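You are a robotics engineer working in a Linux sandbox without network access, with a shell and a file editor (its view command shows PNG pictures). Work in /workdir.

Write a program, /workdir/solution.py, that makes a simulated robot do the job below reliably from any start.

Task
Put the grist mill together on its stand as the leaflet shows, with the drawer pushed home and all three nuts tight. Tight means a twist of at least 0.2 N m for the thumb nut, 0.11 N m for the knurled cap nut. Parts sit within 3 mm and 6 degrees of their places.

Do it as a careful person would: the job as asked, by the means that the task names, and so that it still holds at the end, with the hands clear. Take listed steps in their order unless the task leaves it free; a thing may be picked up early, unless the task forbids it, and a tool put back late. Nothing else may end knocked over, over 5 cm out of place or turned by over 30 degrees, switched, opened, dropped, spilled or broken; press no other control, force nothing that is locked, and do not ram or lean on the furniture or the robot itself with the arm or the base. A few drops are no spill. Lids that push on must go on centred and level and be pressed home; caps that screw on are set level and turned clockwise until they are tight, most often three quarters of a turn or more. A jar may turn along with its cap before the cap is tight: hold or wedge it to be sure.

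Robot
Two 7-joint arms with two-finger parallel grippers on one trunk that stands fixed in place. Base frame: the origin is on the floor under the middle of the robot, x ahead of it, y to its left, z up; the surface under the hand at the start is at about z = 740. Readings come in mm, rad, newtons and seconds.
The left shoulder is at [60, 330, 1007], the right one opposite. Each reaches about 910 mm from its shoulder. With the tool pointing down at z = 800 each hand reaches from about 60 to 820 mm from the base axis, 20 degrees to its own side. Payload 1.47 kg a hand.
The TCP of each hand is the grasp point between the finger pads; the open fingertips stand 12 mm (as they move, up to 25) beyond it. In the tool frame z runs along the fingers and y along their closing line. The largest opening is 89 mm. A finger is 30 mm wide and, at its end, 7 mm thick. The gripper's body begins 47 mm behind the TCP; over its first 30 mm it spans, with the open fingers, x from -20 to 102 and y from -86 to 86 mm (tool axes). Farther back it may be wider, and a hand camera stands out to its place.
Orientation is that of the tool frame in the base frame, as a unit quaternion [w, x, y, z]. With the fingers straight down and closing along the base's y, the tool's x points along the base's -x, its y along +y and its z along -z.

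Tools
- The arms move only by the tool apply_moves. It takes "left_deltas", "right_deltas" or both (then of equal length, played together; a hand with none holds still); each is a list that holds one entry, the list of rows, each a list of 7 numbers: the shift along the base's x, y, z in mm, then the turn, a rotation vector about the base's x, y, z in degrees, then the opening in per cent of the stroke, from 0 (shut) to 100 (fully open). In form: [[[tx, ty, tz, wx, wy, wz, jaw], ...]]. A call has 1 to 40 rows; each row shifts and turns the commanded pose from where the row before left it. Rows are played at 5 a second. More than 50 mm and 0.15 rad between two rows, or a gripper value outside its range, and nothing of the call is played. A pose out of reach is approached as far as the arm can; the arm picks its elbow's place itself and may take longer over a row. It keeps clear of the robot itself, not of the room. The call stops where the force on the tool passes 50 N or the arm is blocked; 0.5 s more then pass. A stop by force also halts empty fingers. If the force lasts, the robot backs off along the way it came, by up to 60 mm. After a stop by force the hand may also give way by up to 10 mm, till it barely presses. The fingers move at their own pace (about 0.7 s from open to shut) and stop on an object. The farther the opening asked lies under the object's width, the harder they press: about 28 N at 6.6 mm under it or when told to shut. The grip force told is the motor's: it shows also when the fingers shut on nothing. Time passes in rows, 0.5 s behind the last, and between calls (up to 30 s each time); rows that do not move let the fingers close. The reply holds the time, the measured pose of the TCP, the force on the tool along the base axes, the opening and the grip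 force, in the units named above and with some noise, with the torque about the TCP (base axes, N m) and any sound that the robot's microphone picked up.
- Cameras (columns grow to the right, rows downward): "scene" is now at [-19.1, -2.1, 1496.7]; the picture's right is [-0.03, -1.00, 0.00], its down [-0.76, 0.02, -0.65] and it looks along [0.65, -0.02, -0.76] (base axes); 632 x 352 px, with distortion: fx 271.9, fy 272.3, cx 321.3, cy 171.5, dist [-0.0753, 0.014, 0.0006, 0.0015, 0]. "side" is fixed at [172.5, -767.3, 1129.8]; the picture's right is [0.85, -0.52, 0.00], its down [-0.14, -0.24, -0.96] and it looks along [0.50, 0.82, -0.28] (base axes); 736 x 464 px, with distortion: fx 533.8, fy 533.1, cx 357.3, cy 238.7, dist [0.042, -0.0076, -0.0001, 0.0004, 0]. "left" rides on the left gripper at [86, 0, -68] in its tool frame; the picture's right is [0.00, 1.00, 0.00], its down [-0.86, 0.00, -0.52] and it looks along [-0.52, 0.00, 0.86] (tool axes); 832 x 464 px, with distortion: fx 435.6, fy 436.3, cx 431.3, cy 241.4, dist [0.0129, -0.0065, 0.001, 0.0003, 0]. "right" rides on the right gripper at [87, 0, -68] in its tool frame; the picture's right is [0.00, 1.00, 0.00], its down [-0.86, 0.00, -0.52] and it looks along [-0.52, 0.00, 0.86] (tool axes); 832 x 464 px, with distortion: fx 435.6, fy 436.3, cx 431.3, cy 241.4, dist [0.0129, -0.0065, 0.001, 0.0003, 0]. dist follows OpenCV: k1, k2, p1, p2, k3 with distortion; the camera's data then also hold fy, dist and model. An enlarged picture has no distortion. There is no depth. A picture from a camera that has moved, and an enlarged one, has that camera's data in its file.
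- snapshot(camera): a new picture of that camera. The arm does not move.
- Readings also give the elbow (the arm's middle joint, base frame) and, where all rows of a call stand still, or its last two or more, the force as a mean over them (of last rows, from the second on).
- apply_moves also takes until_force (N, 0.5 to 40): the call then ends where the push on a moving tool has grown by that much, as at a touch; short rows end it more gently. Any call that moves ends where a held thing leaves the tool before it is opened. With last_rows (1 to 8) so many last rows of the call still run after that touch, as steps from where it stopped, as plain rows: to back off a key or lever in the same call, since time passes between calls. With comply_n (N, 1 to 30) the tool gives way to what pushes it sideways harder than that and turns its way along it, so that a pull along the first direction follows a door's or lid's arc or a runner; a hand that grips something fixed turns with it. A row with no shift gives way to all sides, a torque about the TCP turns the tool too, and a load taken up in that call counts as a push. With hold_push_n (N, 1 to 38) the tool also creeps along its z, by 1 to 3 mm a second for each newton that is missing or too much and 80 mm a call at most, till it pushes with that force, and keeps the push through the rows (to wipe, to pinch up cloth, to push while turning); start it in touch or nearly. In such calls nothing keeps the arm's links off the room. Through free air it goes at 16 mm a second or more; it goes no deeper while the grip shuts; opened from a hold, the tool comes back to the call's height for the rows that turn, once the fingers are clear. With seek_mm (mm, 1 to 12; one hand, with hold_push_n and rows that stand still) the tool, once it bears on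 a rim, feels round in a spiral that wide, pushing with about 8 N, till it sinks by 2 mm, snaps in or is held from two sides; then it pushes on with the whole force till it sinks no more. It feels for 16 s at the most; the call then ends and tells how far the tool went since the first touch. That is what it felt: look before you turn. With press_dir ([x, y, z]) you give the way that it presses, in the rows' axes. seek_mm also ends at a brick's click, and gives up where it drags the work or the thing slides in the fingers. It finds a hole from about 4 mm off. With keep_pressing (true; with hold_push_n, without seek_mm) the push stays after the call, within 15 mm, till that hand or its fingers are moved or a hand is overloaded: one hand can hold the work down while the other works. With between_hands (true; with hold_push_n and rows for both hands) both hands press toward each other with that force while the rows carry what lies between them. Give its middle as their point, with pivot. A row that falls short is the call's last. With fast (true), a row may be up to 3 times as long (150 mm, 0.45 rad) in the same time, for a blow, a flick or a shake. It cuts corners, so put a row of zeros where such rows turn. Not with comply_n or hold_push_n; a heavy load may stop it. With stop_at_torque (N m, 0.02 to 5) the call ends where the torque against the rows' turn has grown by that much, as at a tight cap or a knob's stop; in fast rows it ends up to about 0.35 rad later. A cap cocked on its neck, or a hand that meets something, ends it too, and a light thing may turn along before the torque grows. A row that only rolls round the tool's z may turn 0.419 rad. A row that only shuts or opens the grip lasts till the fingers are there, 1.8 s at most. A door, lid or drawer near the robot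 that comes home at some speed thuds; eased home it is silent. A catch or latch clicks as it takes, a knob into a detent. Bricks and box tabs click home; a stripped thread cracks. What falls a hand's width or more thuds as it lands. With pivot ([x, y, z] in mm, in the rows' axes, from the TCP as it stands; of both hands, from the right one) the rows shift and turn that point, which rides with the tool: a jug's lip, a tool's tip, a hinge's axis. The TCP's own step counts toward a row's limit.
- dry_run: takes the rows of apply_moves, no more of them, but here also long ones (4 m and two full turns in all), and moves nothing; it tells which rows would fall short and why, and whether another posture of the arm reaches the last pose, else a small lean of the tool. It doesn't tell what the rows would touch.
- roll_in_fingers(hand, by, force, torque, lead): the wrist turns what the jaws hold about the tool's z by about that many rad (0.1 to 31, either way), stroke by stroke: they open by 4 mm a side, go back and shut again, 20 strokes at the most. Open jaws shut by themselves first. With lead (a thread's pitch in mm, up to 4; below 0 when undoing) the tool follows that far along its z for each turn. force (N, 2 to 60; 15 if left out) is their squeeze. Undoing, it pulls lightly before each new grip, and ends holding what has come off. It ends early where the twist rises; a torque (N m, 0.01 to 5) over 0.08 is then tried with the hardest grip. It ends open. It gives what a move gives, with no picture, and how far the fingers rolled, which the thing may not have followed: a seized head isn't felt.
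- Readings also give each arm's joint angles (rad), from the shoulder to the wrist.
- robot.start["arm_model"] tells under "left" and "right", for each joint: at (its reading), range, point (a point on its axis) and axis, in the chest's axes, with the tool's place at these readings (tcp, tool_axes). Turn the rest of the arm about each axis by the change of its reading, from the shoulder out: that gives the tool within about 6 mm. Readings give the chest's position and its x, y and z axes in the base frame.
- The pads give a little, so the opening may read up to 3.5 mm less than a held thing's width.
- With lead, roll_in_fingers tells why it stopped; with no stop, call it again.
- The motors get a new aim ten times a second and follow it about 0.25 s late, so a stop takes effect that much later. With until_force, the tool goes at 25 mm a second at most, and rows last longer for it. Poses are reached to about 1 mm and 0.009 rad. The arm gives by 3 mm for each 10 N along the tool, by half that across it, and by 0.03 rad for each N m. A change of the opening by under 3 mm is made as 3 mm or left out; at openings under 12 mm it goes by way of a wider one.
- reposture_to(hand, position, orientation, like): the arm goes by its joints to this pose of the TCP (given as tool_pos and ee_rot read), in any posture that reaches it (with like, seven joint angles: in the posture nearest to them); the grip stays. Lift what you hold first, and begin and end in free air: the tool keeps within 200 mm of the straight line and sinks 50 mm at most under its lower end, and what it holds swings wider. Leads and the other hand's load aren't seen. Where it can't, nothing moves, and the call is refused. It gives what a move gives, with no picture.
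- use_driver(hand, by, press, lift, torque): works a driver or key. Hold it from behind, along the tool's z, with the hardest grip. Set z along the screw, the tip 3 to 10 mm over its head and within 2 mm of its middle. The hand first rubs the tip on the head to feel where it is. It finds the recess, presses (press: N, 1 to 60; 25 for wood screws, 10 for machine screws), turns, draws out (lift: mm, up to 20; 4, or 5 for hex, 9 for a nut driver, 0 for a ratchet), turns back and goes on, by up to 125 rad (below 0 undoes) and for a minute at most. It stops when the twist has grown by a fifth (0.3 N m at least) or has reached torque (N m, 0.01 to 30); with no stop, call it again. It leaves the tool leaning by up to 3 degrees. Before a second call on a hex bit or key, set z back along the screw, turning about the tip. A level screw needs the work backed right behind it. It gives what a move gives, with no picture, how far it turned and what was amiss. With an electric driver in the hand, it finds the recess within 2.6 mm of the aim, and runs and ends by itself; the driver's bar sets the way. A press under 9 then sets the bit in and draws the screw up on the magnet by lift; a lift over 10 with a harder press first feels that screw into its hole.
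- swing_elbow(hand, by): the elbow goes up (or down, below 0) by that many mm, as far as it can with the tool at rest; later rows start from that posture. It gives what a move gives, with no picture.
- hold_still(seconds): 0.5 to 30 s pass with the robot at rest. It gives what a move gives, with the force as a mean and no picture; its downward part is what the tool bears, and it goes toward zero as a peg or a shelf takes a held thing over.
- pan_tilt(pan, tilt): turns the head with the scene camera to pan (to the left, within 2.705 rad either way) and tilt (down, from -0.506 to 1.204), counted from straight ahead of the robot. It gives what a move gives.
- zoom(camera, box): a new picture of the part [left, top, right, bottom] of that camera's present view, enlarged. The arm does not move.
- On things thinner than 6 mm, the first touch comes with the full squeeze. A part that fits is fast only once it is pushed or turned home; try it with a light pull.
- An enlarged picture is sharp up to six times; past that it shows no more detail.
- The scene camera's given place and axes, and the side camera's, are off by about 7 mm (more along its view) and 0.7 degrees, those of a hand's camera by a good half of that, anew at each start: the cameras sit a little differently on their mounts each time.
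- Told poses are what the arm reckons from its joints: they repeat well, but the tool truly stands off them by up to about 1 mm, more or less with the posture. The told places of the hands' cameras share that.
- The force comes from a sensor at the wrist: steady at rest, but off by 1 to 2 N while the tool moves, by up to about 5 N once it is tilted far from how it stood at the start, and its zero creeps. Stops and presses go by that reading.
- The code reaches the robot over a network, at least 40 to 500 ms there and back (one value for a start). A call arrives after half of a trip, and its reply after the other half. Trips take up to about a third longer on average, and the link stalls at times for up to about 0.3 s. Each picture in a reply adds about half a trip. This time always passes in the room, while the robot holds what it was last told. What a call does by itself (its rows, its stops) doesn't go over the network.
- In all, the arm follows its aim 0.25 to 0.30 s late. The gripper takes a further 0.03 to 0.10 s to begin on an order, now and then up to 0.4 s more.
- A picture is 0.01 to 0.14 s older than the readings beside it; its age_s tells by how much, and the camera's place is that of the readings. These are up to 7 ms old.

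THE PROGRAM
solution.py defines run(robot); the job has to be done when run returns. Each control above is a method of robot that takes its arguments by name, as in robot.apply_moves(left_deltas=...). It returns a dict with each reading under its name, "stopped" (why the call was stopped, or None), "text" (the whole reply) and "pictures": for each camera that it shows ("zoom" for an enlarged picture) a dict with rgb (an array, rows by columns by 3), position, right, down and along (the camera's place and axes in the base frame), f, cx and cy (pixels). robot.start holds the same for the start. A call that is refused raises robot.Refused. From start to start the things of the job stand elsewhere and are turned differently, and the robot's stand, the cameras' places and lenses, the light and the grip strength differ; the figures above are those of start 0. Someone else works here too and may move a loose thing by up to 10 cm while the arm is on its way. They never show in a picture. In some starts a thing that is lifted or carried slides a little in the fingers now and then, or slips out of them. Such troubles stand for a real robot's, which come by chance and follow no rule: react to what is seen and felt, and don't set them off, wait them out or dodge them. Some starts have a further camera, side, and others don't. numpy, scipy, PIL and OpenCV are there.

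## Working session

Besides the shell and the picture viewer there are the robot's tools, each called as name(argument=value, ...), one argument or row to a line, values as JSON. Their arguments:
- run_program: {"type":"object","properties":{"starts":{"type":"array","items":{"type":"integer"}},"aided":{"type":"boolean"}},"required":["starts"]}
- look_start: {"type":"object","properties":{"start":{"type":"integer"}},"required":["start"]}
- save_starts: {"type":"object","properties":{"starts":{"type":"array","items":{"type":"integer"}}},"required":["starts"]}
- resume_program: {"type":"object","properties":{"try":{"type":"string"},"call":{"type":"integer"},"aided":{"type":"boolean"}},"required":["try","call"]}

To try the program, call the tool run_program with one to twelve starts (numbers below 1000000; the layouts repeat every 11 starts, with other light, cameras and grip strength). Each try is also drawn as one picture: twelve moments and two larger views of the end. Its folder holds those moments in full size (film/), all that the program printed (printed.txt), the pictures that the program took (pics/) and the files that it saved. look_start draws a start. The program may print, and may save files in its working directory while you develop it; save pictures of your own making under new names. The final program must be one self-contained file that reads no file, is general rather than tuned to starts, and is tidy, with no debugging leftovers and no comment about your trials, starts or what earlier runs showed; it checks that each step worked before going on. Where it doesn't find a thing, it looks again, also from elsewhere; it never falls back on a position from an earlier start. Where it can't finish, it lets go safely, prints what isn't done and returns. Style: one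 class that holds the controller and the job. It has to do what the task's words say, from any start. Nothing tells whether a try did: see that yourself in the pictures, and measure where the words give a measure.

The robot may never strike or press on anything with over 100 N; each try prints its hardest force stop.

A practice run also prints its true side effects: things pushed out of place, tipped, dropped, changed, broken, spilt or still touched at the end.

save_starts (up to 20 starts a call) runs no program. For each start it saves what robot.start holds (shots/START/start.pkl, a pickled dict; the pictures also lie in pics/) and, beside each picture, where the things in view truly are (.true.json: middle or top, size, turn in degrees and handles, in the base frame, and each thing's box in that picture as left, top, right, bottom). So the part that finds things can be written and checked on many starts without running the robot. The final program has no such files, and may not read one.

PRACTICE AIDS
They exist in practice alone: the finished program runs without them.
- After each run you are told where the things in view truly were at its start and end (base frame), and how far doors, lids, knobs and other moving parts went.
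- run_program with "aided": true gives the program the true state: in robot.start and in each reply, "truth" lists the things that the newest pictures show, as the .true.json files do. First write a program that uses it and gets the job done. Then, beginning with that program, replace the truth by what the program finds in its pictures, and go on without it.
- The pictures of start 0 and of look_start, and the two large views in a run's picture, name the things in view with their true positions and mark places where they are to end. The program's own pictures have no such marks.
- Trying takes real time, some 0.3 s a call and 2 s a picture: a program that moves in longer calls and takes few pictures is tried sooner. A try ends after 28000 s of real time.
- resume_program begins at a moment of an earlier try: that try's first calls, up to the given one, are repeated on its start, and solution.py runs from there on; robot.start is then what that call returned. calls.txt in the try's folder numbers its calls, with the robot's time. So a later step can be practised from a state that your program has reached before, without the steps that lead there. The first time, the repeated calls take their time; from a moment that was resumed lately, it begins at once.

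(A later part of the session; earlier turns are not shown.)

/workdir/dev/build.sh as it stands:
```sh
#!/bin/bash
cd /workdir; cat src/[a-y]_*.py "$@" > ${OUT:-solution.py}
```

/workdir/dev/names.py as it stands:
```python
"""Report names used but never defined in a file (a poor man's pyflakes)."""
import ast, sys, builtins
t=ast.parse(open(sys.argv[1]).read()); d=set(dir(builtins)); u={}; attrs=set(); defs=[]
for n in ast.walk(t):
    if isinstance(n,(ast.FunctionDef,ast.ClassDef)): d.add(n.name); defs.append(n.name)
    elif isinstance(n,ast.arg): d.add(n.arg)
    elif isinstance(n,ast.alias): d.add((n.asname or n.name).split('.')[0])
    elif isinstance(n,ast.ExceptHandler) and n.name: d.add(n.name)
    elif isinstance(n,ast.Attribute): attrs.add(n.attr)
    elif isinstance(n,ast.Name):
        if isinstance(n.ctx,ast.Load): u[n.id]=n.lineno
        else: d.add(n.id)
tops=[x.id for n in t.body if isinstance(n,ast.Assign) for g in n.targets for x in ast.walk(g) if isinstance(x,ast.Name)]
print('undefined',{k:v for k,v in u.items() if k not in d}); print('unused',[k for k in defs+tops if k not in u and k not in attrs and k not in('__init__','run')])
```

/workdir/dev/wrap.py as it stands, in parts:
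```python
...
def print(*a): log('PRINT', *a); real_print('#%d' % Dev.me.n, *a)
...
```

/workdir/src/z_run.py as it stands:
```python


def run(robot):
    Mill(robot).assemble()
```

```bash
cd /workdir; cat src/g_mill.py
```

```text
# ---------------------------------------------------------------- the robot and the job

LEANS = (0, -10, 10, -20, 20, -30, 30, -37, -42, 35, -48, 39, -55, 43, -60, -64)
ATTEMPTS = 12
EASY = 12
STAND_VIEWS = ((90, -31, 330), (135, 0, 155), (180, -31, 260), (225, 0, 155), (270, -15, 300), (315, 0, 155), (20, 10, 170))
SURVEY = ((400, 100), (400, 300), (570, 200), (750, 300), (750, 100))
# Groups of camera slants (about x, about y) for close views: from the front, from either side, and then from anywhere.
SLANTS = ([[(0, -25), (0, -40)]] + [[(s * 22, -back) for back in (-10, 5, 20, 32)] for s in BOTH]
          + 3 * [list(itertools.product((-38, -20, 0, 20, 38), (-30, -12, 6, 22, 36)))])
# The offsets (x, y, turn) at which a part is tried that sticks on a hexagon.
PROBES = {kind: [(0, 0, angle) for angle in (0, 0, 5, -5, 10, -10, 15, -15)] for kind in (CONE, WORM)}
PROBES[CRANK] = [(x, y, angle) for x, y in ((0, 0), (0.7, 0), (-0.7, 0), (0, 0.7), (0, -0.7))
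                 for angle in (0, 7, -7, 15, -15, 23, -23, 30)]
TALLEST = 150
SURROUNDINGS = [block(*sides, -STAND_HEIGHT, TALLEST - STAND_HEIGHT) for s in BOTH
                for sides in ((s * 130, s * 500, -700, 700), (-500, 500, s * 135, s * 700))]


class Mill:
    def __init__(self, robot):
        self.robot = robot
        self.readings = robot.start
        self.arms = {hand: arm_from(robot.start["arm_model"][hand], robot.start) for hand in SIDES}
        self.rest_at({hand: self.joints(hand) for hand in SIDES})
        self.lenses = {hand: Record(size=np.array(picture["rgb"].shape[1::-1]), f=picture["f"],
                                    centre=np.array([picture["cx"], picture["cy"]]))
                       for hand, picture in robot.start["pictures"].items() if hand in SIDES}
        self.mounts = {hand: np.eye(4) for hand in SIDES}
        self.offsets = {hand: np.zeros(3) for hand in SIDES}
        self.aims = {hand: self.tool(hand) for hand in SIDES}
        self.havens = dict(self.aims)
        self.jaws = {hand: FULL_OPENING for hand in SIDES}
        self.held = {hand: None for hand in SIDES}
        # Till the stand shows where the side wall is, the wall is taken to be right beside the left elbow.
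        self.stand = upright(650, robot.start["left_elbow"][1] + 135 - WALL, TABLE + STAND_HEIGHT)
        self.fixtures = [layer(TALLEST)]
        self.rack = None
        self.loose = []
        self.mirages = []
        self.fitted = {}
        self.ready = {}

    # ------------------------------------------------------------ readings and motion

    def call(self, control, **arguments):
        reply = getattr(self.robot, control)(**arguments)
        if "left_tool_pos" in reply:
            self.readings = reply
        return reply

    def tool(self, hand):
        w, x, y, z = self.readings[hand + "_ee_rot"]
        pose = shift(*(self.readings[hand + "_tool_pos"] + self.offsets[hand]))
        pose[:3, :3] = Rotation.from_quat([x, y, z, w]).as_matrix()
        return pose

    def joints(self, hand):
        return np.array(self.readings[hand + "_joint angles"], float)

    def opening(self, hand):
        return self.readings[hand + "_gripper_width"]

    def twist(self, hand):
        return self.readings[hand + "_moment"][2]

    def play(self, hand, rows, **options):
        """Play rows of shifts and turns with the jaws as last set; returns why the call stopped, if it did."""
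        jaw = 100 * self.jaws[hand] / FULL_OPENING
        rows = [[*map(float, row), jaw] for row in rows]
        return self.call("apply_moves", **{hand + "_deltas": [rows]}, **options)["stopped"]

    def move(self, hand, target, stride=20.0, **options):
        """Go straight to a pose; returns why the hand stopped short of it, if it did."""
        start = self.aims[hand]
        way = np.r_[target[:3, 3] - start[:3, 3], rotation_between(start, target)]
        count = min(40, math.ceil(max(np.linalg.norm(way[:3]) / stride, np.linalg.norm(way[3:]) / 7, 1)))
        stopped = self.play(hand, [way / count] * count, **options)
        tool = self.tool(hand)
        if not stopped:
            self.aims[hand] = target
        elif "on the row's line" in stopped and np.linalg.norm(way[:3]) > 1:
            part = way * ((tool[:3, 3] - start[:3, 3]) @ way[:3]) / (way[:3] @ way[:3])
            self.aims[hand] = shift(*(start[:3, 3] + part[:3])) @ spin(part[3:]) @ shift(*-start[:3, 3]) @ start
        else:
            self.aims[hand] = tool
        self.feel_load(hand, stopped)
        return stopped

    def feel_load(self, hand, stopped):
        """Make sure that what the hand should hold is still between its fingers."""
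        if self.held[hand] and stopped and "left the tool" in stopped:
            self.call("hold_still", seconds=1.0)
        if self.held[hand] and self.opening(hand) < 1.5:
            self.held[hand] = None
            raise Trouble("the part slipped out of the fingers")

    def rise(self, hand, height, **options):
        return self.move(hand, shift(z=height) @ self.aims[hand], **options)

    def set_jaws(self, hand, width):
        self.jaws[hand] = float(np.clip(width, 0, FULL_OPENING))
        self.play(hand, [np.zeros(6)])

    def parts(self, without=None):
        return [part for part in self.loose + list(self.fitted.values()) if part is not without]

    def solids(self, parts):
        return moved(self.stand, STAND.solids + FURNITURE) + self.fixtures + solids_of(parts)

    def room(self, parts, more=()):
        return terrain(self.solids(parts) + list(more), self.stand[1, 3] + WALL)

    def route(self, hand, goal):
        """Postures by way of which the arm gets to the goal with the most room for the least travel."""
        arm, start, load = self.arms[hand], self.joints(hand), self.held[hand]
        room = self.room(self.parts(), [layer(30)])
        points = hand_points(*[min(FULL_OPENING, round(self.opening(hand)))] * 2)
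        if load:
            points = np.vstack([points, np.insert(skin(moved(load.in_hand, load.kind.solids), 8), 3, 1, 1)])

        def cost(a, b, leaving=False):
            ends = forward(arm, [a, b])[0]
            length = np.linalg.norm(ends[0, :3, 3] - ends[1, :3, 3]) + 90 * np.abs(a - b).max()
            path = np.linspace(a, b, int(length / 18) + 3)[1:None if b is not goal else -1]
            gaps = np.minimum(hand_clearance(room, forward(arm, path)[0], points), arm_clearance(room, arm, path))
            if leaving:
                gaps[np.logical_and.accumulate(gaps < 2)] = 2
            return 100 + length + np.interp(gaps, (-1, *MARGINS), (1e5, 1e4, 900, 400, 150, 50, 10, 0)).sum()

        def lifted(joints):
            tool = forward(arm, joints)[0][0]
            inward = (arm.points[0] - tool[:3, 3]) * [1, 1, 0]
            poses = np.array([shift(*(share * inward)) @ shift(z=up) @ tool for share, up in (
                (0, 50), (0, 120), (0, 200), (0.15, 40), (0.15, 150), (0.3, 240))])
            found, reached = solve(arm, poses, [joints] * len(poses))
            return list(found[reached & (np.abs(found[:, 6]) < 3)])

        direct = cost(start, goal)
        if direct < 1000:
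            return [goal]
        staggered = [start + (goal - start) * np.r_[swing, [rest] * 6] for swing, rest in ((0, 0.5), (0.15, 0.7), (1, 0.5), (0.85, 0.3))]
        firsts = [(0, [])] + [(cost(start, via, True), [via]) for via in lifted(start) + staggered]
        lasts = [(0, [])] + [(cost(via, goal), [via]) for via in lifted(goal)]
        total, vias = min(((a + b + cost((first or [start])[0], (last or [goal])[0]), first + last)
                           for a, first in firsts for b, last in lasts), key=lambda way: way[0])
        for offset in np.random.default_rng(0).normal(0, 0.3, (150, 7)) if total > 5e3 else ():
            way = [start, *vias, goal]
            legs = [cost(a, b, a is start) for a, b in zip(way, way[1:])]
            worst = int(np.argmax(legs))
            via = np.clip((way[worst] + way[worst + 1]) / 2 + offset, *arm.limits.T)
            gain = legs[worst] - cost(way[worst], via, worst == 0) - cost(via, way[worst + 1])
            if gain > legs[worst] / 2:
                vias, total = vias[:worst] + [via] + vias[worst:], sum(legs) - gain
            if total < 5e3:
                break
        if total > 3e4:
            raise NoWay("there is no clear way for the arm")
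        return vias + [goal]

    def reposture(self, hand, joints, splits=2):
        tool = forward(self.arms[hand], joints)[0][0]
        x, y, z, w = Rotation.from_matrix(tool[:3, :3]).as_quat().tolist()
        try:
            stopped = self.call("reposture_to", hand=hand, position=(tool[:3, 3] - self.offsets[hand]).tolist(),
                                orientation=[w, x, y, z], like=joints.tolist())["stopped"]
        except self.robot.Refused as refusal:
            if not splits:
                raise NoWay(f"the arm can't go there ({refusal})") from refusal
            self.reposture(hand, (self.joints(hand) + joints) / 2, splits - 1)
            return self.reposture(hand, joints, splits - 1)
        self.aims[hand] = self.tool(hand) if stopped else tool
        self.havens[hand] = shift(z=20 * bool(stopped)) @ self.aims[hand]
        self.feel_load(hand, stopped)
        if stopped:
            raise Trouble(stopped)

    def travel(self, hand, goal):
        arm = self.arms[hand]
        try:
            for via in self.route(hand, goal):
                for joints in short_legs(arm, self.joints(hand), via):
                    self.reposture(hand, joints)
        except NoWay:
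            arm.keep_out += moved(shift(*forward(arm, goal)[1][0, 5]), [block(-1, 1, -1, 1, -1, 1)])
            raise

    def rest_at(self, rests):
        """Set the postures in which the arms wait; each arm keeps clear of the other's, and of the trunk."""
        self.rests = rests
        for hand, other in OTHER.items():
            self.arms[hand].keep_out = TRUNK + arm_solids(self.arms[other], rests[other])

    def park(self, hand):
        if np.abs(self.joints(hand) - self.rests[hand]).max() > 0.3:
            self.travel(hand, self.rests[hand])

    def take_turn(self, hand):
        """Send the other arm out of the way."""
        self.park(OTHER[hand])

    # ------------------------------------------------------------ planning

    def best_stance(self, hands, room, tools, points, lift, extra=0):
        """Of some hands and tool poses, those with the most room and the easiest reach from that far above."""
        best = Record(cost=np.inf)
        for hand in hands:
            costs, joints = stances(room, self.arms[hand], tools, points, lift)
            index = (costs + extra).argmin()
            if costs[index] < best.cost:
                best = Record(cost=costs[index], hand=hand, index=index, tool=tools[index], joints=joints[index])
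        return best

    def plan(self, room, part, offered, goals_for, lift, shares=(0.5,)):
        """The best hand and grip to carry a part to one of the goals that a hold allows, which it enters from that far above."""
        kind, turns, best = part.kind, symmetries(part.kind), Record(cost=np.inf, part=part)
        hover, entry = lift_for(room, part), 0 if standing(part.pose) else 20
        for lean, width in itertools.product(LEANS, dict.fromkeys(grip.width for grip in offered)):
            base = abs(lean) / 12 + (lean > 0)
            holds = [(grip, grip_pose(grip, lean, share)) for grip in offered for share in shares
                     if grip.width == width and base < best.cost]
            holds = [(grip, hold) for grip, hold in holds if can_pinch(kind, grip, hold, entry)]
            points = hand_points(opening_for(width), width)
            swept = np.vstack([points, points - [0, 0, entry, 0]]) if entry else points
            for hand in SIDES if holds else ():
                pick_costs, picks = stances(room, self.arms[hand], np.array([part.pose @ turns @ hold for _, hold in holds]), swept, hover)
                costs = base + pick_costs.min(1) + [2 * (not grip.fits) for grip, _ in holds]
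                ways = [(costs[k] + extra, k, goal) for k in np.flatnonzero(costs < best.cost)
                        for extra, goal in goals_for(holds[k][1], points) if costs[k] + extra < best.cost]
                if not ways:
                    continue
                put_costs, puts = stances(room, self.arms[hand], np.array([goal @ holds[k][1] for _, k, goal in ways]), points, lift)
                totals = put_costs + [way[0] for way in ways]
                if totals.min() < best.cost:
                    _, k, goal = ways[totals.argmin()]
                    (grip, hold), pick = holds[k], pick_costs[k].argmin()
                    best = Record(cost=totals.min(), hand=hand, part=part, grip=grip, hold=hold, lean=lean, hover=hover, entry=entry,
                                  joints=picks[k, pick], turn=turns[pick], put=puts[totals.argmin()], goal=goal)
        return best

    # ------------------------------------------------------------ looking

    def look(self, hand, point=None, radius=None):
        """A picture from a hand's camera, enlarged round a point if one is given."""
        self.call("hold_still", seconds=0.5)
        if point is None:
            picture = self.call("snapshot", camera=hand)["pictures"][hand]
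        else:
            lens = self.lenses[hand]
            *across, depth = carry(inverse(self.tool(hand) @ CAMERA_IN_TOOL @ self.mounts[hand]), point)
            half = lens.size * np.clip(lens.f * radius / depth / lens.size[1], 1 / 12, 0.498)
            middle = np.clip(lens.centre + lens.f * np.array(across) / depth, half, lens.size - half)
            box = np.r_[middle - half, middle + half].astype(int).tolist()
            picture = self.call("zoom", camera=hand, box=box)["pictures"]["zoom"]
        view, gap = view_of(picture), self.opening(hand)
        view.tool = view.camera @ inverse(CAMERA_IN_TOOL)
        view.tool[:3, 3] = self.tool(hand)[:3, 3]
        view.camera = view.tool @ CAMERA_IN_TOOL @ self.mounts[hand]
        view.screens = moved(view.tool, [block(-16, 16, s * (gap / 2 - 0.5), s * (gap / 2 + 14), -50,
                                               fingertip(gap) + 1) for s in BOTH])
        return view

    def face(self, hands, tools):
        """Bring a camera to the easiest of some viewpoints; returns its hand, or None if none gets there."""
        points = hand_points(*[min(FULL_OPENING, round(max(map(self.opening, hands))))] * 2)
        stance = self.best_stance(hands, self.room(self.parts()), np.array(tools), points, 0)
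        if np.isfinite(stance.cost):
            self.take_turn(stance.hand)
            with contextlib.suppress(NoWay):
                self.travel(stance.hand, stance.joints)
                return stance.hand

    def look_down(self, hand, x, y):
        """A picture from high over a place on the table, or None if the arm can't get there."""
        if self.face([hand], [viewpoint([x, y, TABLE], 180, -31, reach) for reach in (430, 390)]):
            return self.look(hand)

    def look_round(self, point, radius):
        """Enlarged pictures of a place from high above it, from three directions that lie well apart."""
        near = "left" if point[1] > self.stand[1, 3] else "right"
        views = []
        for slants in SLANTS:
            tools = [shift(*point) @ spin([*slant, 0]) @ viewpoint(np.zeros(3), 180, -31, reach)
                     for slant in slants for reach in (360, 420)]
            tools = [tool for tool in tools if all((tool @ CAMERA_IN_TOOL)[:3, 2] @ view.camera[:3, 2] < 0.95 for view in views)]
            hand = tools and len(views) < 3 and (self.face([near], tools) or self.face([OTHER[near]], tools))
            if hand:
                views.append(self.look(hand, point, radius))
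        return views

    def find_stand(self):
        for hand, x, y in (("right", 630, -130), ("right", 560, -220), ("right", 720, -180), ("left", 630, 130), ("left", 700, 60)):
            views = [view for view in [self.look_down(hand, x, y)] if view]
            poses = sightings(ground_plan(views), STAND, shift(z=STAND_HEIGHT), range(-30, 31, 3), 3) if views else []
            for found in (confirm(views, STAND, pose) for pose in poses):
                if found.score > 0.42:
                    self.stand = found.pose
                    self.fixtures = moved(self.stand, SURROUNDINGS)
                    self.rest_at({hand: postures(self.arms[hand], shift(300, side * 360, 1100) @ hand_down(180, -20))[0][0]
                                  for hand, side in SIDES.items()})
                    return
        raise Trouble("the stand isn't found")

    def calibrate(self):
        """Find how each camera sits on its hand, and where the stand is, from views of the stand from all sides."""
        sights = []
        for index, hand in enumerate(SIDES):
            self.set_jaws(hand, 0)
            for yaw, lean, reach in STAND_VIEWS:
                middle = carry(self.stand, [0, 0, 20])
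                if self.face([hand], [viewpoint(middle, SIDES[hand] * (yaw + more), lean, reach) for more in (0, 20, -20, 40, -40)]):
                    view = self.look(hand, middle, 125)
                    start = search([view], STAND, [self.stand], 14)[0]
                    found = refine([view], STAND, start, [5, 5, 8, 1, 1, 2], reaches=(5, 3, 2, 1.2, 0.7, 0.5))
                    if found.score > 0.45:
                        sights.append((index, found.matches[0]))
        if min(sum(index == sight[0] for sight in sights) for index in (0, 1)) < 3:
            raise Trouble("the stand isn't seen well enough")

        def stand(values):
            return self.stand @ upright(values[0], values[1], 0, values[2])

        def residuals(values):
            hands = values[3:].reshape(2, 9)
            return np.concatenate([misfit(match, stand(values), shift(*hands[k, 6:]) @ match.view.camera @ nudge(hands[k, :6]))
                                   for k, match in sights])

        values, weights = np.zeros(21), np.concatenate([match.weights for _, match in sights]) / 10
        for scale in (10, 1.5, 0.5):
            values = least_squares(residuals, values, weights, scale, [20, 20, 5] + 2 * [4, 4, 8, 0.5, 0.5, 0.5, 1, 1, 1.5])
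        self.stand = stand(values)
        for hand, found in zip(SIDES, values[3:].reshape(2, 9)):
            self.mounts[hand], self.offsets[hand] = nudge(found[:6]), found[6:]
            self.aims[hand] = shift(*found[6:]) @ self.aims[hand]
```

```bash
cd /workdir; export OMP_NUM_THREADS=1 OPENBLAS_NUM_THREADS=1; dev/build.sh src/z_run.py; python3 dev/names.py solution.py; python3 -c "import solution; print('ok')"; wc -l solution.py; awk '{ if (length($0) > 140) print FILENAME": "FNR": "length($0) }' solution.py; cp solution.py old/solution_041.py; rm -rf old/src_041; cp -r src old/src_041; sed -n 185,205p src/e_plan.py
```

```text
undefined {}
unused []
ok
1989 solution.py
    gaps = np.hstack([distance(room.tall, centres), distance(arm.keep_out, np.hstack([centres, hand])),
                      centres[..., 2] - TABLE - room.low.ravel()[map_cells(centres)], room.wall - centres[..., 1]])
    return gaps.min(1) - LINK_RADIUS


def short_legs(arm, start, goal):
    """Postures on the joints' even way to a goal, so close together that the arm takes no detour of its own between them."""
    path = forward(arm, np.linspace(start, goal, 11))[0][:, :3, 3]
    strayed, dipped = np.linalg.norm(path - np.linspace(path[0], path[-1], 11), axis=1).max(), path[[0, -1], 2].min() - path[:, 2].min()
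    if strayed < 120 and dipped < 25 and np.abs(goal - start).max() < 1.3:
        return [goal]
    return short_legs(arm, start, (start + goal) / 2) + short_legs(arm, (start + goal) / 2, goal)


def posture_cost(joints):
    """How near the arm is to being stretched out, folded up, or at the end of its wrist roll."""
    elbow, roll = joints[:, 3], np.abs(joints[:, 6])
    return 10 * np.abs(elbow - np.clip(elbow, 0.8, 2.55)) + 4 * np.maximum(roll - 2.6, 0) + np.where(roll > 2.96, np.inf, 0)


def clearance_cost(clearance):
```

run_program(
  starts=[107,108,109,110,111,112,113,114,115,116],
  aided=false,
)

```text
start 107: the program ran to its end; ended at 2026 s after 1056 calls; force stops 0; side effects: none; picture: runs/041_start107/film.png
truly, at the start (base frame, mm): grits drawer middle [445.0, 304.0, 760.0], turned -7.0 degrees; sieve ring middle [426.0, -44.0, 745.0], turned -4.0 degrees; brass bush middle [795.0, -131.0, 748.0], turned -94.0 degrees; brass bush middle [504.0, -105.0, 748.0], turned -127.0 degrees; mill spindle middle [697.0, -366.0, 816.0], turned -91.0 degrees; cone burr middle [843.0, -293.0, 751.0], turned -93.0 degrees; feed worm middle [363.0, -311.0, 752.0], turned 59.0 degrees; burr housing middle [626.0, 180.0, 758.0], turned 151.0 degrees; ring burr middle [741.0, 55.0, 751.0], turned 94.0 degrees; enamel hopper middle [697.0, 347.0, 763.0], turned -163.0 degrees; spacer sleeve middle [699.0, -256.0, 790.0], turned -91.0 degrees; spacer sleeve middle [698.0, -306.0, 790.0], turned -91.0 degrees; bridge bar middle [642.0, -315.0, 760.0], turned -91.0 degrees; mill crank middle [790.0, -85.0, 759.0], turned -2.0 degrees; thumb nut middle [510.0, -43.0, 746.0], turned 45.0 degrees; thumb nut middle [685.0, -149.0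, 746.0], turned -92.0 degrees
truly, at the end (base frame, mm): grits drawer middle [615.0, -30.0, 766.0], turned -90.0 degrees; sieve ring middle [628.0, -30.0, 803.0], turned 51.0 degrees; brass bush middle [628.0, -30.0, 898.0], turned 17.0 degrees; brass bush middle [628.0, -30.0, 806.0], turned -100.0 degrees; mill spindle middle [629.0, -30.0, 867.0], turned 81.0 degrees; cone burr middle [629.0, -29.0, 829.0], turned 21.0 degrees; feed worm middle [629.0, -30.0, 852.0], turned -39.0 degrees; burr housing middle [628.0, -31.0, 816.0], turned -90.0 degrees; ring burr middle [628.0, -30.0, 832.0], turned -90.0 degrees; enamel hopper middle [627.0, -29.0, 857.0], turned 113.0 degrees; spacer sleeve middle [627.0, 36.0, 848.0], turned 152.0 degrees; spacer sleeve middle [628.0, -96.0, 848.0], turned 91.0 degrees; bridge bar middle [628.0, -31.0, 894.0], turned 90.0 degrees; mill crank middle [659.0, -48.0, 934.0], turned -31.0 degrees; thumb nut middle [628.0, 36.0, 904.0], turned 85.0 degrees; thumb nut middle [628.0, -96.0, 904.0], turned -139.0 degrees
The left thumb nut holds a twist of 0.36 N m.
The right thumb nut holds a twist of 0.34 N m.
fit the upper bush: the part slipped out of the fingers
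fit the cap nut: the part slipped out of the fingers
The cap nut holds a twist of 0.30 N m.
The mill is put together.

start 108: the program ran to its end; ended at 1670 s after 801 calls; force stops 0; side effects: none; picture: runs/041_start108/film.png
truly, at the start (base frame, mm): grits drawer middle [466.0, 471.0, 760.0], turned -94.0 degrees; sieve ring middle [474.0, 217.0, 745.0], turned 17.0 degrees; brass bush middle [602.0, -193.0, 748.0], turned 87.0 degrees; brass bush middle [804.0, -8.0, 748.0], turned -138.0 degrees; mill spindle middle [746.0, -225.0, 816.0], turned -90.0 degrees; cone burr middle [483.0, -333.0, 751.0], turned -92.0 degrees; feed worm middle [493.0, 99.0, 752.0], turned 84.0 degrees; burr housing middle [722.0, 320.0, 758.0], turned -77.0 degrees; ring burr middle [405.0, 335.0, 751.0], turned -3.0 degrees; enamel hopper middle [703.0, 483.0, 763.0], turned -104.0 degrees; spacer sleeve middle [746.0, -115.0, 790.0], turned -90.0 degrees; spacer sleeve middle [746.0, -165.0, 790.0], turned -90.0 degrees; bridge bar middle [690.0, -175.0, 760.0], turned -90.0 degrees; mill crank middle [759.0, 82.0, 759.0], turned 131.0 degrees; thumb nut middle [626.0, -49.0, 746.0], turned -69.0 degrees; thumb nut middle [529.0, -79.0, 746.0], turned -68.0 degrees
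truly, at the end (base frame, mm): grits drawer middle [616.0, 71.0, 766.0], turned -90.0 degrees; sieve ring middle [628.0, 69.0, 803.0], turned 58.0 degrees; brass bush middle [628.0, 70.0, 806.0], turned 100.0 degrees; brass bush middle [628.0, 69.0, 898.0], turned 165.0 degrees; mill spindle middle [628.0, 69.0, 867.0], turned 142.0 degrees; cone burr middle [628.0, 70.0, 829.0], turned 81.0 degrees; feed worm middle [628.0, 70.0, 852.0], turned 21.0 degrees; burr housing middle [628.0, 70.0, 816.0], turned -90.0 degrees; ring burr middle [628.0, 70.0, 832.0], turned -90.0 degrees; enamel hopper middle [628.0, 69.0, 857.0], turned -167.0 degrees; spacer sleeve middle [628.0, 136.0, 848.0], turned -42.0 degrees; spacer sleeve middle [628.0, 4.0, 848.0], turned 60.0 degrees; bridge bar middle [627.0, 70.0, 894.0], turned -90.0 degrees; mill crank middle [659.0, 52.0, 934.0], turned -30.0 degrees; thumb nut middle [628.0, 4.0, 904.0], turned -80.0 degrees; thumb nut middle [628.0, 136.0, 904.0], turned -12.0 degrees
fit the hopper: something is in the way of the fingers
The left thumb nut holds a twist of 0.38 N m.
The right thumb nut holds a twist of 0.31 N m.
The cap nut holds a twist of 0.27 N m.
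The mill is put together.

start 109: the program ran to its end; ended at 1883 s after 793 calls; force stops 0; side effects: none; picture: runs/041_start109/film.png
truly, at the start (base frame, mm): grits drawer middle [483.0, 345.0, 760.0], turned -147.0 degrees; sieve ring middle [673.0, 123.0, 745.0], turned 123.0 degrees; brass bush middle [866.0, -233.0, 748.0], turned 180.0 degrees; brass bush middle [542.0, -206.0, 748.0], turned -164.0 degrees; mill spindle middle [706.0, -374.0, 816.0], turned -83.0 degrees; cone burr middle [541.0, 59.0, 751.0], turned -110.0 degrees; feed worm middle [364.0, -153.0, 752.0], turned -102.0 degrees; burr housing middle [810.0, -104.0, 758.0], turned -164.0 degrees; ring burr middle [416.0, 134.0, 751.0], turned -49.0 degrees; enamel hopper middle [678.0, 245.0, 763.0], turned 96.0 degrees; spacer sleeve middle [692.0, -265.0, 790.0], turned -83.0 degrees; spacer sleeve middle [699.0, -314.0, 790.0], turned -83.0 degrees; bridge bar middle [644.0, -332.0, 760.0], turned -83.0 degrees; mill crank middle [714.0, -198.0, 759.0], turned -6.0 degrees; thumb nut middle [457.0, -121.0, 746.0], turned -93.0 degrees; thumb nut middle [472.0, -348.0, 746.0], turned -69.0 degrees
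truly, at the end (base frame, mm): grits drawer middle [615.0, -81.0, 766.0], turned -90.0 degrees; sieve ring middle [628.0, -80.0, 803.0], turned 134.0 degrees; brass bush middle [628.0, -80.0, 898.0], turned 75.0 degrees; brass bush middle [628.0, -80.0, 806.0], turned -167.0 degrees; mill spindle middle [629.0, -80.0, 867.0], turned 83.0 degrees; cone burr middle [629.0, -80.0, 829.0], turned -157.0 degrees; feed worm middle [629.0, -80.0, 852.0], turned -157.0 degrees; burr housing middle [628.0, -80.0, 816.0], turned 90.0 degrees; ring burr middle [628.0, -80.0, 832.0], turned -90.0 degrees; enamel hopper middle [627.0, -80.0, 857.0], turned -10.0 degrees; spacer sleeve middle [627.0, -14.0, 848.0], turned 100.0 degrees; spacer sleeve middle [628.0, -146.0, 848.0], turned 90.0 degrees; bridge bar middle [628.0, -80.0, 894.0], turned 90.0 degrees; mill crank middle [659.0, -98.0, 934.0], turned -30.0 degrees; thumb nut middle [628.0, -146.0, 904.0], turned -59.0 degrees; thumb nut middle [628.0, -14.0, 904.0], turned -45.0 degrees
The left thumb nut holds a twist of 0.38 N m.
The right thumb nut holds a twist of 0.30 N m.
The cap nut holds a twist of 0.22 N m.
The mill is put together.

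start 110: the program ran to its end; ended at 1772 s after 847 calls; force stops 0; side effects: none; picture: runs/041_start110/film.png
truly, at the start (base frame, mm): grits drawer middle [565.0, 263.0, 760.0], turned -160.0 degrees; sieve ring middle [719.0, 436.0, 745.0], turned 85.0 degrees; brass bush middle [494.0, -316.0, 748.0], turned -40.0 degrees; brass bush middle [771.0, -146.0, 748.0], turned 152.0 degrees; mill spindle middle [731.0, -345.0, 816.0], turned -84.0 degrees; cone burr middle [553.0, -319.0, 751.0], turned 148.0 degrees; feed worm middle [481.0, -74.0, 752.0], turned 128.0 degrees; burr housing middle [681.0, 130.0, 758.0], turned 6.0 degrees; ring burr middle [455.0, 190.0, 751.0], turned 8.0 degrees; enamel hopper middle [693.0, 264.0, 763.0], turned 86.0 degrees; spacer sleeve middle [720.0, -236.0, 790.0], turned -84.0 degrees; spacer sleeve middle [725.0, -286.0, 790.0], turned -84.0 degrees; bridge bar middle [670.0, -301.0, 760.0], turned -84.0 degrees; mill crank middle [469.0, 82.0, 759.0], turned 79.0 degrees; thumb nut middle [537.0, -88.0, 746.0], turned -12.0 degrees; thumb nut middle [879.0, -284.0, 746.0], turned 175.0 degrees
truly, at the end (base frame, mm): grits drawer middle [615.0, -30.0, 766.0], turned -90.0 degrees; sieve ring middle [628.0, -30.0, 803.0], turned 56.0 degrees; brass bush middle [628.0, -30.0, 806.0], turned -131.0 degrees; brass bush middle [628.0, -30.0, 898.0], turned 105.0 degrees; mill spindle middle [629.0, -30.0, 867.0], turned 75.0 degrees; cone burr middle [629.0, -30.0, 829.0], turned 17.0 degrees; feed worm middle [629.0, -30.0, 852.0], turned -105.0 degrees; burr housing middle [628.0, -30.0, 816.0], turned 90.0 degrees; ring burr middle [628.0, -30.0, 832.0], turned -90.0 degrees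; enamel hopper middle [628.0, -30.0, 857.0], turned 125.0 degrees; spacer sleeve middle [628.0, 36.0, 848.0], turned 144.0 degrees; spacer sleeve middle [627.0, -96.0, 848.0], turned 58.0 degrees; bridge bar middle [628.0, -30.0, 894.0], turned 90.0 degrees; mill crank middle [659.0, -48.0, 934.0], turned -30.0 degrees; thumb nut middle [628.0, 36.0, 904.0], turned 12.0 degrees; thumb nut middle [628.0, -96.0, 904.0], turned 76.0 degrees
The left thumb nut holds a twist of 0.37 N m.
The right thumb nut holds a twist of 0.34 N m.
The cap nut holds a twist of 0.22 N m.
The mill is put together.

start 111: the program ran to its end; ended at 1665 s after 827 calls; force stops 0; side effects: none; picture: runs/041_start111/film.png
truly, at the start (base frame, mm): grits drawer middle [578.0, 399.0, 760.0], turned 11.0 degrees; sieve ring middle [506.0, -73.0, 745.0], turned -124.0 degrees; brass bush middle [902.0, -203.0, 748.0], turned 162.0 degrees; brass bush middle [801.0, -286.0, 748.0], turned 149.0 degrees; mill spindle middle [676.0, -393.0, 816.0], turned -101.0 degrees; cone burr middle [518.0, -249.0, 751.0], turned 173.0 degrees; feed worm middle [453.0, -265.0, 752.0], turned -10.0 degrees; burr housing middle [658.0, 115.0, 758.0], turned 20.0 degrees; ring burr middle [542.0, 239.0, 751.0], turned 0.0 degrees; enamel hopper middle [718.0, 413.0, 763.0], turned 7.0 degrees; spacer sleeve middle [697.0, -286.0, 790.0], turned -101.0 degrees; spacer sleeve middle [688.0, -335.0, 790.0], turned -101.0 degrees; bridge bar middle [631.0, -334.0, 760.0], turned -101.0 degrees; mill crank middle [359.0, 235.0, 759.0], turned 49.0 degrees; thumb nut middle [505.0, 73.0, 746.0], turned -86.0 degrees; knurled cap nut middle [702.0, -202.0, 747.0], turned 155.0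 degrees
truly, at the end (base frame, mm): grits drawer middle [615.0, -30.0, 766.0], turned -90.0 degrees; sieve ring middle [628.0, -31.0, 803.0], turned -64.0 degrees; brass bush middle [628.0, -30.0, 898.0], turned 74.0 degrees; brass bush middle [628.0, -30.0, 806.0], turned -151.0 degrees; mill spindle middle [629.0, -30.0, 867.0], turned 75.0 degrees; cone burr middle [628.0, -30.0, 829.0], turned 75.0 degrees; feed worm middle [628.0, -30.0, 852.0], turned -104.0 degrees; burr housing middle [628.0, -30.0, 816.0], turned 90.0 degrees; ring burr middle [628.0, -30.0, 832.0], turned -90.0 degrees; enamel hopper middle [628.0, -30.0, 857.0], turned -120.0 degrees; spacer sleeve middle [628.0, 36.0, 848.0], turned -119.0 degrees; spacer sleeve middle [628.0, -96.0, 848.0], turned 98.0 degrees; bridge bar middle [628.0, -30.0, 894.0], turned 90.0 degrees; mill crank middle [660.0, -48.0, 934.0], turned -30.0 degrees; thumb nut middle [628.0, 36.0, 904.0], turned -48.0 degrees; thumb nut middle [628.0, -96.0, 904.0], turned 178.0 degrees
fit the drawer: the fingers have missed the part
The left thumb nut holds a twist of 0.36 N m.
The right thumb nut holds a twist of 0.31 N m.
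The cap nut holds a twist of 0.23 N m.
The mill is put together.

start 112: the program ran to its end; ended at 1660 s after 740 calls; force stops 0; side effects: none; picture: runs/041_start112/film.png
truly, at the start (base frame, mm): grits drawer middle [348.0, 314.0, 760.0], turned 117.0 degrees; sieve ring middle [686.0, 128.0, 745.0], turned 48.0 degrees; brass bush middle [688.0, -482.0, 748.0], turned 92.0 degrees; brass bush middle [839.0, -355.0, 748.0], turned -52.0 degrees; mill spindle middle [745.0, -334.0, 816.0], turned -92.0 degrees; cone burr middle [719.0, -119.0, 751.0], turned 91.0 degrees; feed worm middle [884.0, -403.0, 752.0], turned -14.0 degrees; burr housing middle [391.0, 71.0, 758.0], turned -79.0 degrees; ring burr middle [525.0, 176.0, 751.0], turned -40.0 degrees; enamel hopper middle [621.0, 379.0, 763.0], turned -137.0 degrees; spacer sleeve middle [749.0, -224.0, 790.0], turned -92.0 degrees; spacer sleeve middle [747.0, -274.0, 790.0], turned -92.0 degrees; bridge bar middle [691.0, -282.0, 760.0], turned -92.0 degrees; mill crank middle [773.0, -32.0, 759.0], turned -42.0 degrees; thumb nut middle [615.0, -433.0, 746.0], turned 110.0 degrees; thumb nut middle [558.0, -276.0, 746.0], turned 113.0 degrees
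truly, at the end (base frame, mm): grits drawer middle [615.0, -30.0, 766.0], turned -90.0 degrees; sieve ring middle [628.0, -30.0, 803.0], turned 86.0 degrees; brass bush middle [628.0, -30.0, 806.0], turned 73.0 degrees; brass bush middle [629.0, -30.0, 898.0], turned -97.0 degrees; mill spindle middle [629.0, -30.0, 867.0], turned 141.0 degrees; cone burr middle [629.0, -30.0, 829.0], turned 83.0 degrees; feed worm middle [629.0, -30.0, 852.0], turned -158.0 degrees; burr housing middle [628.0, -30.0, 816.0], turned -90.0 degrees; ring burr middle [628.0, -30.0, 832.0], turned -90.0 degrees; enamel hopper middle [628.0, -31.0, 857.0], turned 137.0 degrees; spacer sleeve middle [629.0, 36.0, 848.0], turned 171.0 degrees; spacer sleeve middle [628.0, -97.0, 848.0], turned 96.0 degrees; bridge bar middle [628.0, -30.0, 894.0], turned 90.0 degrees; mill crank middle [660.0, -48.0, 934.0], turned -31.0 degrees; thumb nut middle [628.0, -96.0, 904.0], turned 123.0 degrees; thumb nut middle [628.0, 36.0, 904.0], turned 130.0 degrees
The left thumb nut holds a twist of 0.36 N m.
The right thumb nut holds a twist of 0.30 N m.
The cap nut holds a twist of 0.23 N m.
The mill is put together.

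start 113: the program ran to its end; ended at 1949 s after 995 calls; force stops 0; side effects: none; picture: runs/041_start113/film.png
truly, at the start (base frame, mm): grits drawer middle [626.0, 314.0, 760.0], turned -95.0 degrees; sieve ring middle [560.0, 141.0, 745.0], turned 53.0 degrees; brass bush middle [536.0, -266.0, 748.0], turned -173.0 degrees; mill spindle middle [735.0, -293.0, 816.0], turned -88.0 degrees; cone burr middle [522.0, -3.0, 751.0], turned 131.0 degrees; feed worm middle [577.0, -131.0, 752.0], turned -110.0 degrees; burr housing middle [769.0, 240.0, 758.0], turned -99.0 degrees; ring burr middle [531.0, 496.0, 751.0], turned -35.0 degrees; enamel hopper middle [728.0, 447.0, 763.0], turned -87.0 degrees; spacer sleeve middle [731.0, -183.0, 790.0], turned -88.0 degrees; spacer sleeve middle [733.0, -233.0, 790.0], turned -88.0 degrees; bridge bar middle [677.0, -245.0, 760.0], turned -88.0 degrees; mill crank middle [396.0, 185.0, 759.0], turned 109.0 degrees; thumb nut middle [598.0, -190.0, 746.0], turned -144.0 degrees; thumb nut middle [519.0, -205.0, 746.0], turned -19.0 degrees; knurled cap nut middle [830.0, -347.0, 747.0], turned -111.0 degrees
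truly, at the end (base frame, mm): grits drawer middle [665.0, 20.0, 766.0], turned -90.0 degrees; sieve ring middle [678.0, 20.0, 803.0], turned 102.0 degrees; brass bush middle [678.0, 20.0, 898.0], turned -15.0 degrees; mill spindle middle [678.0, 20.0, 867.0], turned 144.0 degrees; cone burr middle [678.0, 20.0, 829.0], turned -35.0 degrees; feed worm middle [678.0, 20.0, 852.0], turned 24.0 degrees; burr housing middle [678.0, 20.0, 816.0], turned -90.0 degrees; ring burr middle [678.0, 19.0, 832.0], turned -90.0 degrees; enamel hopper middle [679.0, 18.0, 857.0], turned -170.0 degrees; spacer sleeve middle [678.0, -46.0, 848.0], turned 77.0 degrees; spacer sleeve middle [678.0, 87.0, 848.0], turned -136.0 degrees; bridge bar middle [678.0, 21.0, 894.0], turned -90.0 degrees; mill crank middle [709.0, 3.0, 934.0], turned -29.0 degrees; thumb nut middle [678.0, -46.0, 904.0], turned -146.0 degrees; thumb nut middle [678.0, 86.0, 904.0], turned 1.0 degrees; knurled cap nut middle [678.0, 20.0, 933.0], turned 127.0 degrees
fit the sieve ring: the part slipped out of the fingers
fit the sieve ring: the fingers have missed the part
fit the sieve ring: the part slipped out of the fingers
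fit the left sleeve: the part slipped out of the fingers
The left thumb nut holds a twist of 0.36 N m.
The right thumb nut holds a twist of 0.34 N m.
The cap nut holds a twist of 0.25 N m.
The mill is put together.

start 114: the program ran to its end; ended at 1832 s after 940 calls; force stops 0; side effects: none; picture: runs/041_start114/film.png
truly, at the start (base frame, mm): grits drawer middle [430.0, 404.0, 760.0], turned -121.0 degrees; sieve ring middle [338.0, 71.0, 745.0], turned -124.0 degrees; brass bush middle [817.0, -184.0, 748.0], turned -113.0 degrees; brass bush middle [440.0, -200.0, 748.0], turned -94.0 degrees; mill spindle middle [708.0, -325.0, 816.0], turned -67.0 degrees; cone burr middle [762.0, -505.0, 751.0], turned 111.0 degrees; feed worm middle [723.0, -145.0, 752.0], turned 4.0 degrees; burr housing middle [599.0, 130.0, 758.0], turned -171.0 degrees; ring burr middle [502.0, -98.0, 751.0], turned 154.0 degrees; enamel hopper middle [698.0, 253.0, 763.0], turned -169.0 degrees; spacer sleeve middle [664.0, -224.0, 790.0], turned -67.0 degrees; spacer sleeve middle [684.0, -270.0, 790.0], turned -67.0 degrees; bridge bar middle [636.0, -301.0, 760.0], turned -67.0 degrees; mill crank middle [578.0, 294.0, 759.0], turned -119.0 degrees; thumb nut middle [749.0, -70.0, 746.0], turned -100.0 degrees; thumb nut middle [874.0, -455.0, 746.0], turned 116.0 degrees
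truly, at the end (base frame, mm): grits drawer middle [615.0, -80.0, 766.0], turned -90.0 degrees; sieve ring middle [628.0, -79.0, 803.0], turned -59.0 degrees; brass bush middle [628.0, -80.0, 898.0], turned 99.0 degrees; brass bush middle [628.0, -80.0, 806.0], turned -78.0 degrees; mill spindle middle [628.0, -80.0, 867.0], turned 83.0 degrees; cone burr middle [628.0, -80.0, 829.0], turned -36.0 degrees; feed worm middle [628.0, -80.0, 852.0], turned 144.0 degrees; burr housing middle [628.0, -81.0, 816.0], turned -90.0 degrees; ring burr middle [627.0, -80.0, 832.0], turned -90.0 degrees; enamel hopper middle [627.0, -79.0, 857.0], turned 114.0 degrees; spacer sleeve middle [628.0, -14.0, 848.0], turned 54.0 degrees; spacer sleeve middle [628.0, -146.0, 848.0], turned 88.0 degrees; bridge bar middle [628.0, -81.0, 894.0], turned 90.0 degrees; mill crank middle [659.0, -98.0, 934.0], turned -30.0 degrees; thumb nut middle [628.0, -14.0, 904.0], turned 69.0 degrees; thumb nut middle [628.0, -146.0, 904.0], turned 1.0 degrees
fit the bridge bar: the part slipped out of the fingers
The left thumb nut holds a twist of 0.34 N m.
The right thumb nut holds a twist of 0.34 N m.
The cap nut holds a twist of 0.22 N m.
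The mill is put together.

start 115: the program ran to its end; ended at 1687 s after 810 calls; force stops 0; side effects: none; picture: runs/041_start115/film.png
truly, at the start (base frame, mm): grits drawer middle [572.0, 393.0, 760.0], turned -104.0 degrees; sieve ring middle [538.0, 5.0, 745.0], turned 71.0 degrees; brass bush middle [562.0, -194.0, 748.0], turned 157.0 degrees; brass bush middle [371.0, -124.0, 748.0], turned 71.0 degrees; mill spindle middle [788.0, -314.0, 816.0], turned -72.0 degrees; cone burr middle [542.0, -131.0, 751.0], turned 129.0 degrees; feed worm middle [630.0, -169.0, 752.0], turned 111.0 degrees; burr housing middle [697.0, 242.0, 758.0], turned 163.0 degrees; ring burr middle [550.0, 126.0, 751.0], turned 26.0 degrees; enamel hopper middle [748.0, 446.0, 763.0], turned -146.0 degrees; spacer sleeve middle [754.0, -209.0, 790.0], turned -72.0 degrees; spacer sleeve middle [769.0, -257.0, 790.0], turned -72.0 degrees; bridge bar middle [719.0, -284.0, 760.0], turned -72.0 degrees; mill crank middle [845.0, 25.0, 759.0], turned 15.0 degrees; thumb nut middle [679.0, -125.0, 746.0], turned -86.0 degrees; thumb nut middle [502.0, -249.0, 746.0], turned -48.0 degrees
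truly, at the end (base frame, mm): grits drawer middle [665.0, 20.0, 766.0], turned -90.0 degrees; sieve ring middle [678.0, 20.0, 803.0], turned 131.0 degrees; brass bush middle [678.0, 20.0, 898.0], turned 165.0 degrees; brass bush middle [678.0, 20.0, 806.0], turned 107.0 degrees; mill spindle middle [679.0, 20.0, 867.0], turned 136.0 degrees; cone burr middle [679.0, 20.0, 829.0], turned 17.0 degrees; feed worm middle [679.0, 20.0, 852.0], turned -103.0 degrees; burr housing middle [678.0, 19.0, 816.0], turned -90.0 degrees; ring burr middle [678.0, 20.0, 832.0], turned 90.0 degrees; enamel hopper middle [678.0, 20.0, 857.0], turned 155.0 degrees; spacer sleeve middle [678.0, 86.0, 848.0], turned 41.0 degrees; spacer sleeve middle [678.0, -46.0, 848.0], turned -38.0 degrees; bridge bar middle [677.0, 19.0, 894.0], turned -90.0 degrees; mill crank middle [709.0, 3.0, 934.0], turned -30.0 degrees; thumb nut middle [678.0, -46.0, 904.0], turned 70.0 degrees; thumb nut middle [678.0, 86.0, 904.0], turned -100.0 degrees
The left thumb nut holds a twist of 0.35 N m.
The right thumb nut holds a twist of 0.32 N m.
The cap nut holds a twist of 0.22 N m.
The mill is put together.

start 116: the program ran to its end; ended at 1685 s after 834 calls; force stops 0; side effects: none; picture: runs/041_start116/film.png
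truly, at the start (base frame, mm): grits drawer middle [479.0, 342.0, 760.0], turned 3.0 degrees; sieve ring middle [777.0, -10.0, 745.0], turned -156.0 degrees; brass bush middle [393.0, -80.0, 748.0], turned -105.0 degrees; brass bush middle [515.0, -399.0, 748.0], turned -29.0 degrees; mill spindle middle [762.0, -326.0, 816.0], turned -103.0 degrees; cone burr middle [540.0, -169.0, 751.0], turned 125.0 degrees; feed worm middle [635.0, -385.0, 752.0], turned 90.0 degrees; burr housing middle [734.0, 176.0, 758.0], turned -88.0 degrees; ring burr middle [567.0, 229.0, 751.0], turned 75.0 degrees; enamel hopper middle [706.0, 423.0, 763.0], turned -29.0 degrees; spacer sleeve middle [786.0, -219.0, 790.0], turned -103.0 degrees; spacer sleeve middle [775.0, -268.0, 790.0], turned -103.0 degrees; bridge bar middle [718.0, -265.0, 760.0], turned -103.0 degrees; mill crank middle [556.0, 122.0, 759.0], turned 114.0 degrees; thumb nut middle [465.0, -252.0, 746.0], turned -10.0 degrees; thumb nut middle [465.0, 26.0, 746.0], turned 33.0 degrees
truly, at the end (base frame, mm): grits drawer middle [615.0, -31.0, 766.0], turned -90.0 degrees; sieve ring middle [628.0, -30.0, 803.0], turned 117.0 degrees; brass bush middle [628.0, -30.0, 806.0], turned -75.0 degrees; brass bush middle [629.0, -31.0, 898.0], turned 14.0 degrees; mill spindle middle [629.0, -30.0, 867.0], turned 136.0 degrees; cone burr middle [629.0, -30.0, 829.0], turned -104.0 degrees; feed worm middle [629.0, -30.0, 852.0], turned -103.0 degrees; burr housing middle [628.0, -30.0, 816.0], turned -90.0 degrees; ring burr middle [628.0, -30.0, 832.0], turned 88.0 degrees; enamel hopper middle [627.0, -29.0, 857.0], turned -145.0 degrees; spacer sleeve middle [628.0, -97.0, 848.0], turned 170.0 degrees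; spacer sleeve middle [628.0, 36.0, 848.0], turned -167.0 degrees; bridge bar middle [628.0, -30.0, 894.0], turned 90.0 degrees; mill crank middle [660.0, -48.0, 934.0], turned -29.0 degrees; thumb nut middle [628.0, 36.0, 904.0], turned 14.0 degrees; thumb nut middle [628.0, -96.0, 904.0], turned 75.0 degrees
The left thumb nut holds a twist of 0.30 N m.
The right thumb nut holds a twist of 0.29 N m.
The cap nut holds a twist of 0.21 N m.
The mill is put together.
```

```bash
cd /workdir; cmp solution.py old/solution_041.py && echo same_as_041; ls runs/041_start107; ls runs/041_start107/film; ls runs/041_start107/pics | tail -8; cat dev/pics.py
```

```text
same_as_041
calls.txt
film
film.png
pics
printed.txt
solution.py
00_0s.png
01_48s.png
02_95s.png
03_170s.png
04_272s.png
05_416s.png
06_645s.png
07_797s.png
08_1020s.png
09_1356s.png
10_1684s.png
11_2026s.png
971_left.json
971_left.png
988_zoom.json
988_zoom.png
992_zoom.json
992_zoom.png
995_zoom.json
995_zoom.png
"""pics.py run list-or-range [cols width]: contact sheet of a run's pictures"""
import sys; sys.path.insert(0,'/workdir/dev')
from lib import *
d=rundir(sys.argv[1])+'/pics/'
want=set()
for t in sys.argv[2].split(','):
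    a,_,b=t.partition('-'); want|=set(range(int(a),int(b or a)+1))
cols=int(sys.argv[3]) if len(sys.argv)>3 else 4; W=int(sys.argv[4]) if len(sys.argv)>4 else 400
num=lambda f:int(os.path.basename(f).split('_')[0])
ims=[]
for f in sorted(glob.glob(d+'*.png'),key=num):
    if num(f) in want:
        im=np.array(Image.open(f).convert('RGB')).astype(float); im=(255*np.clip(im/np.percentile(im,99),0,1)**.7).astype(np.uint8)
        im=cv2.resize(im,(W,W*464//832),interpolation=cv2.INTER_AREA); cv2.putText(im,os.path.basename(f)[:-4],(4,14),0,.5,(255,0,0),1); ims.append(im)
sheet(ims,cols)
```

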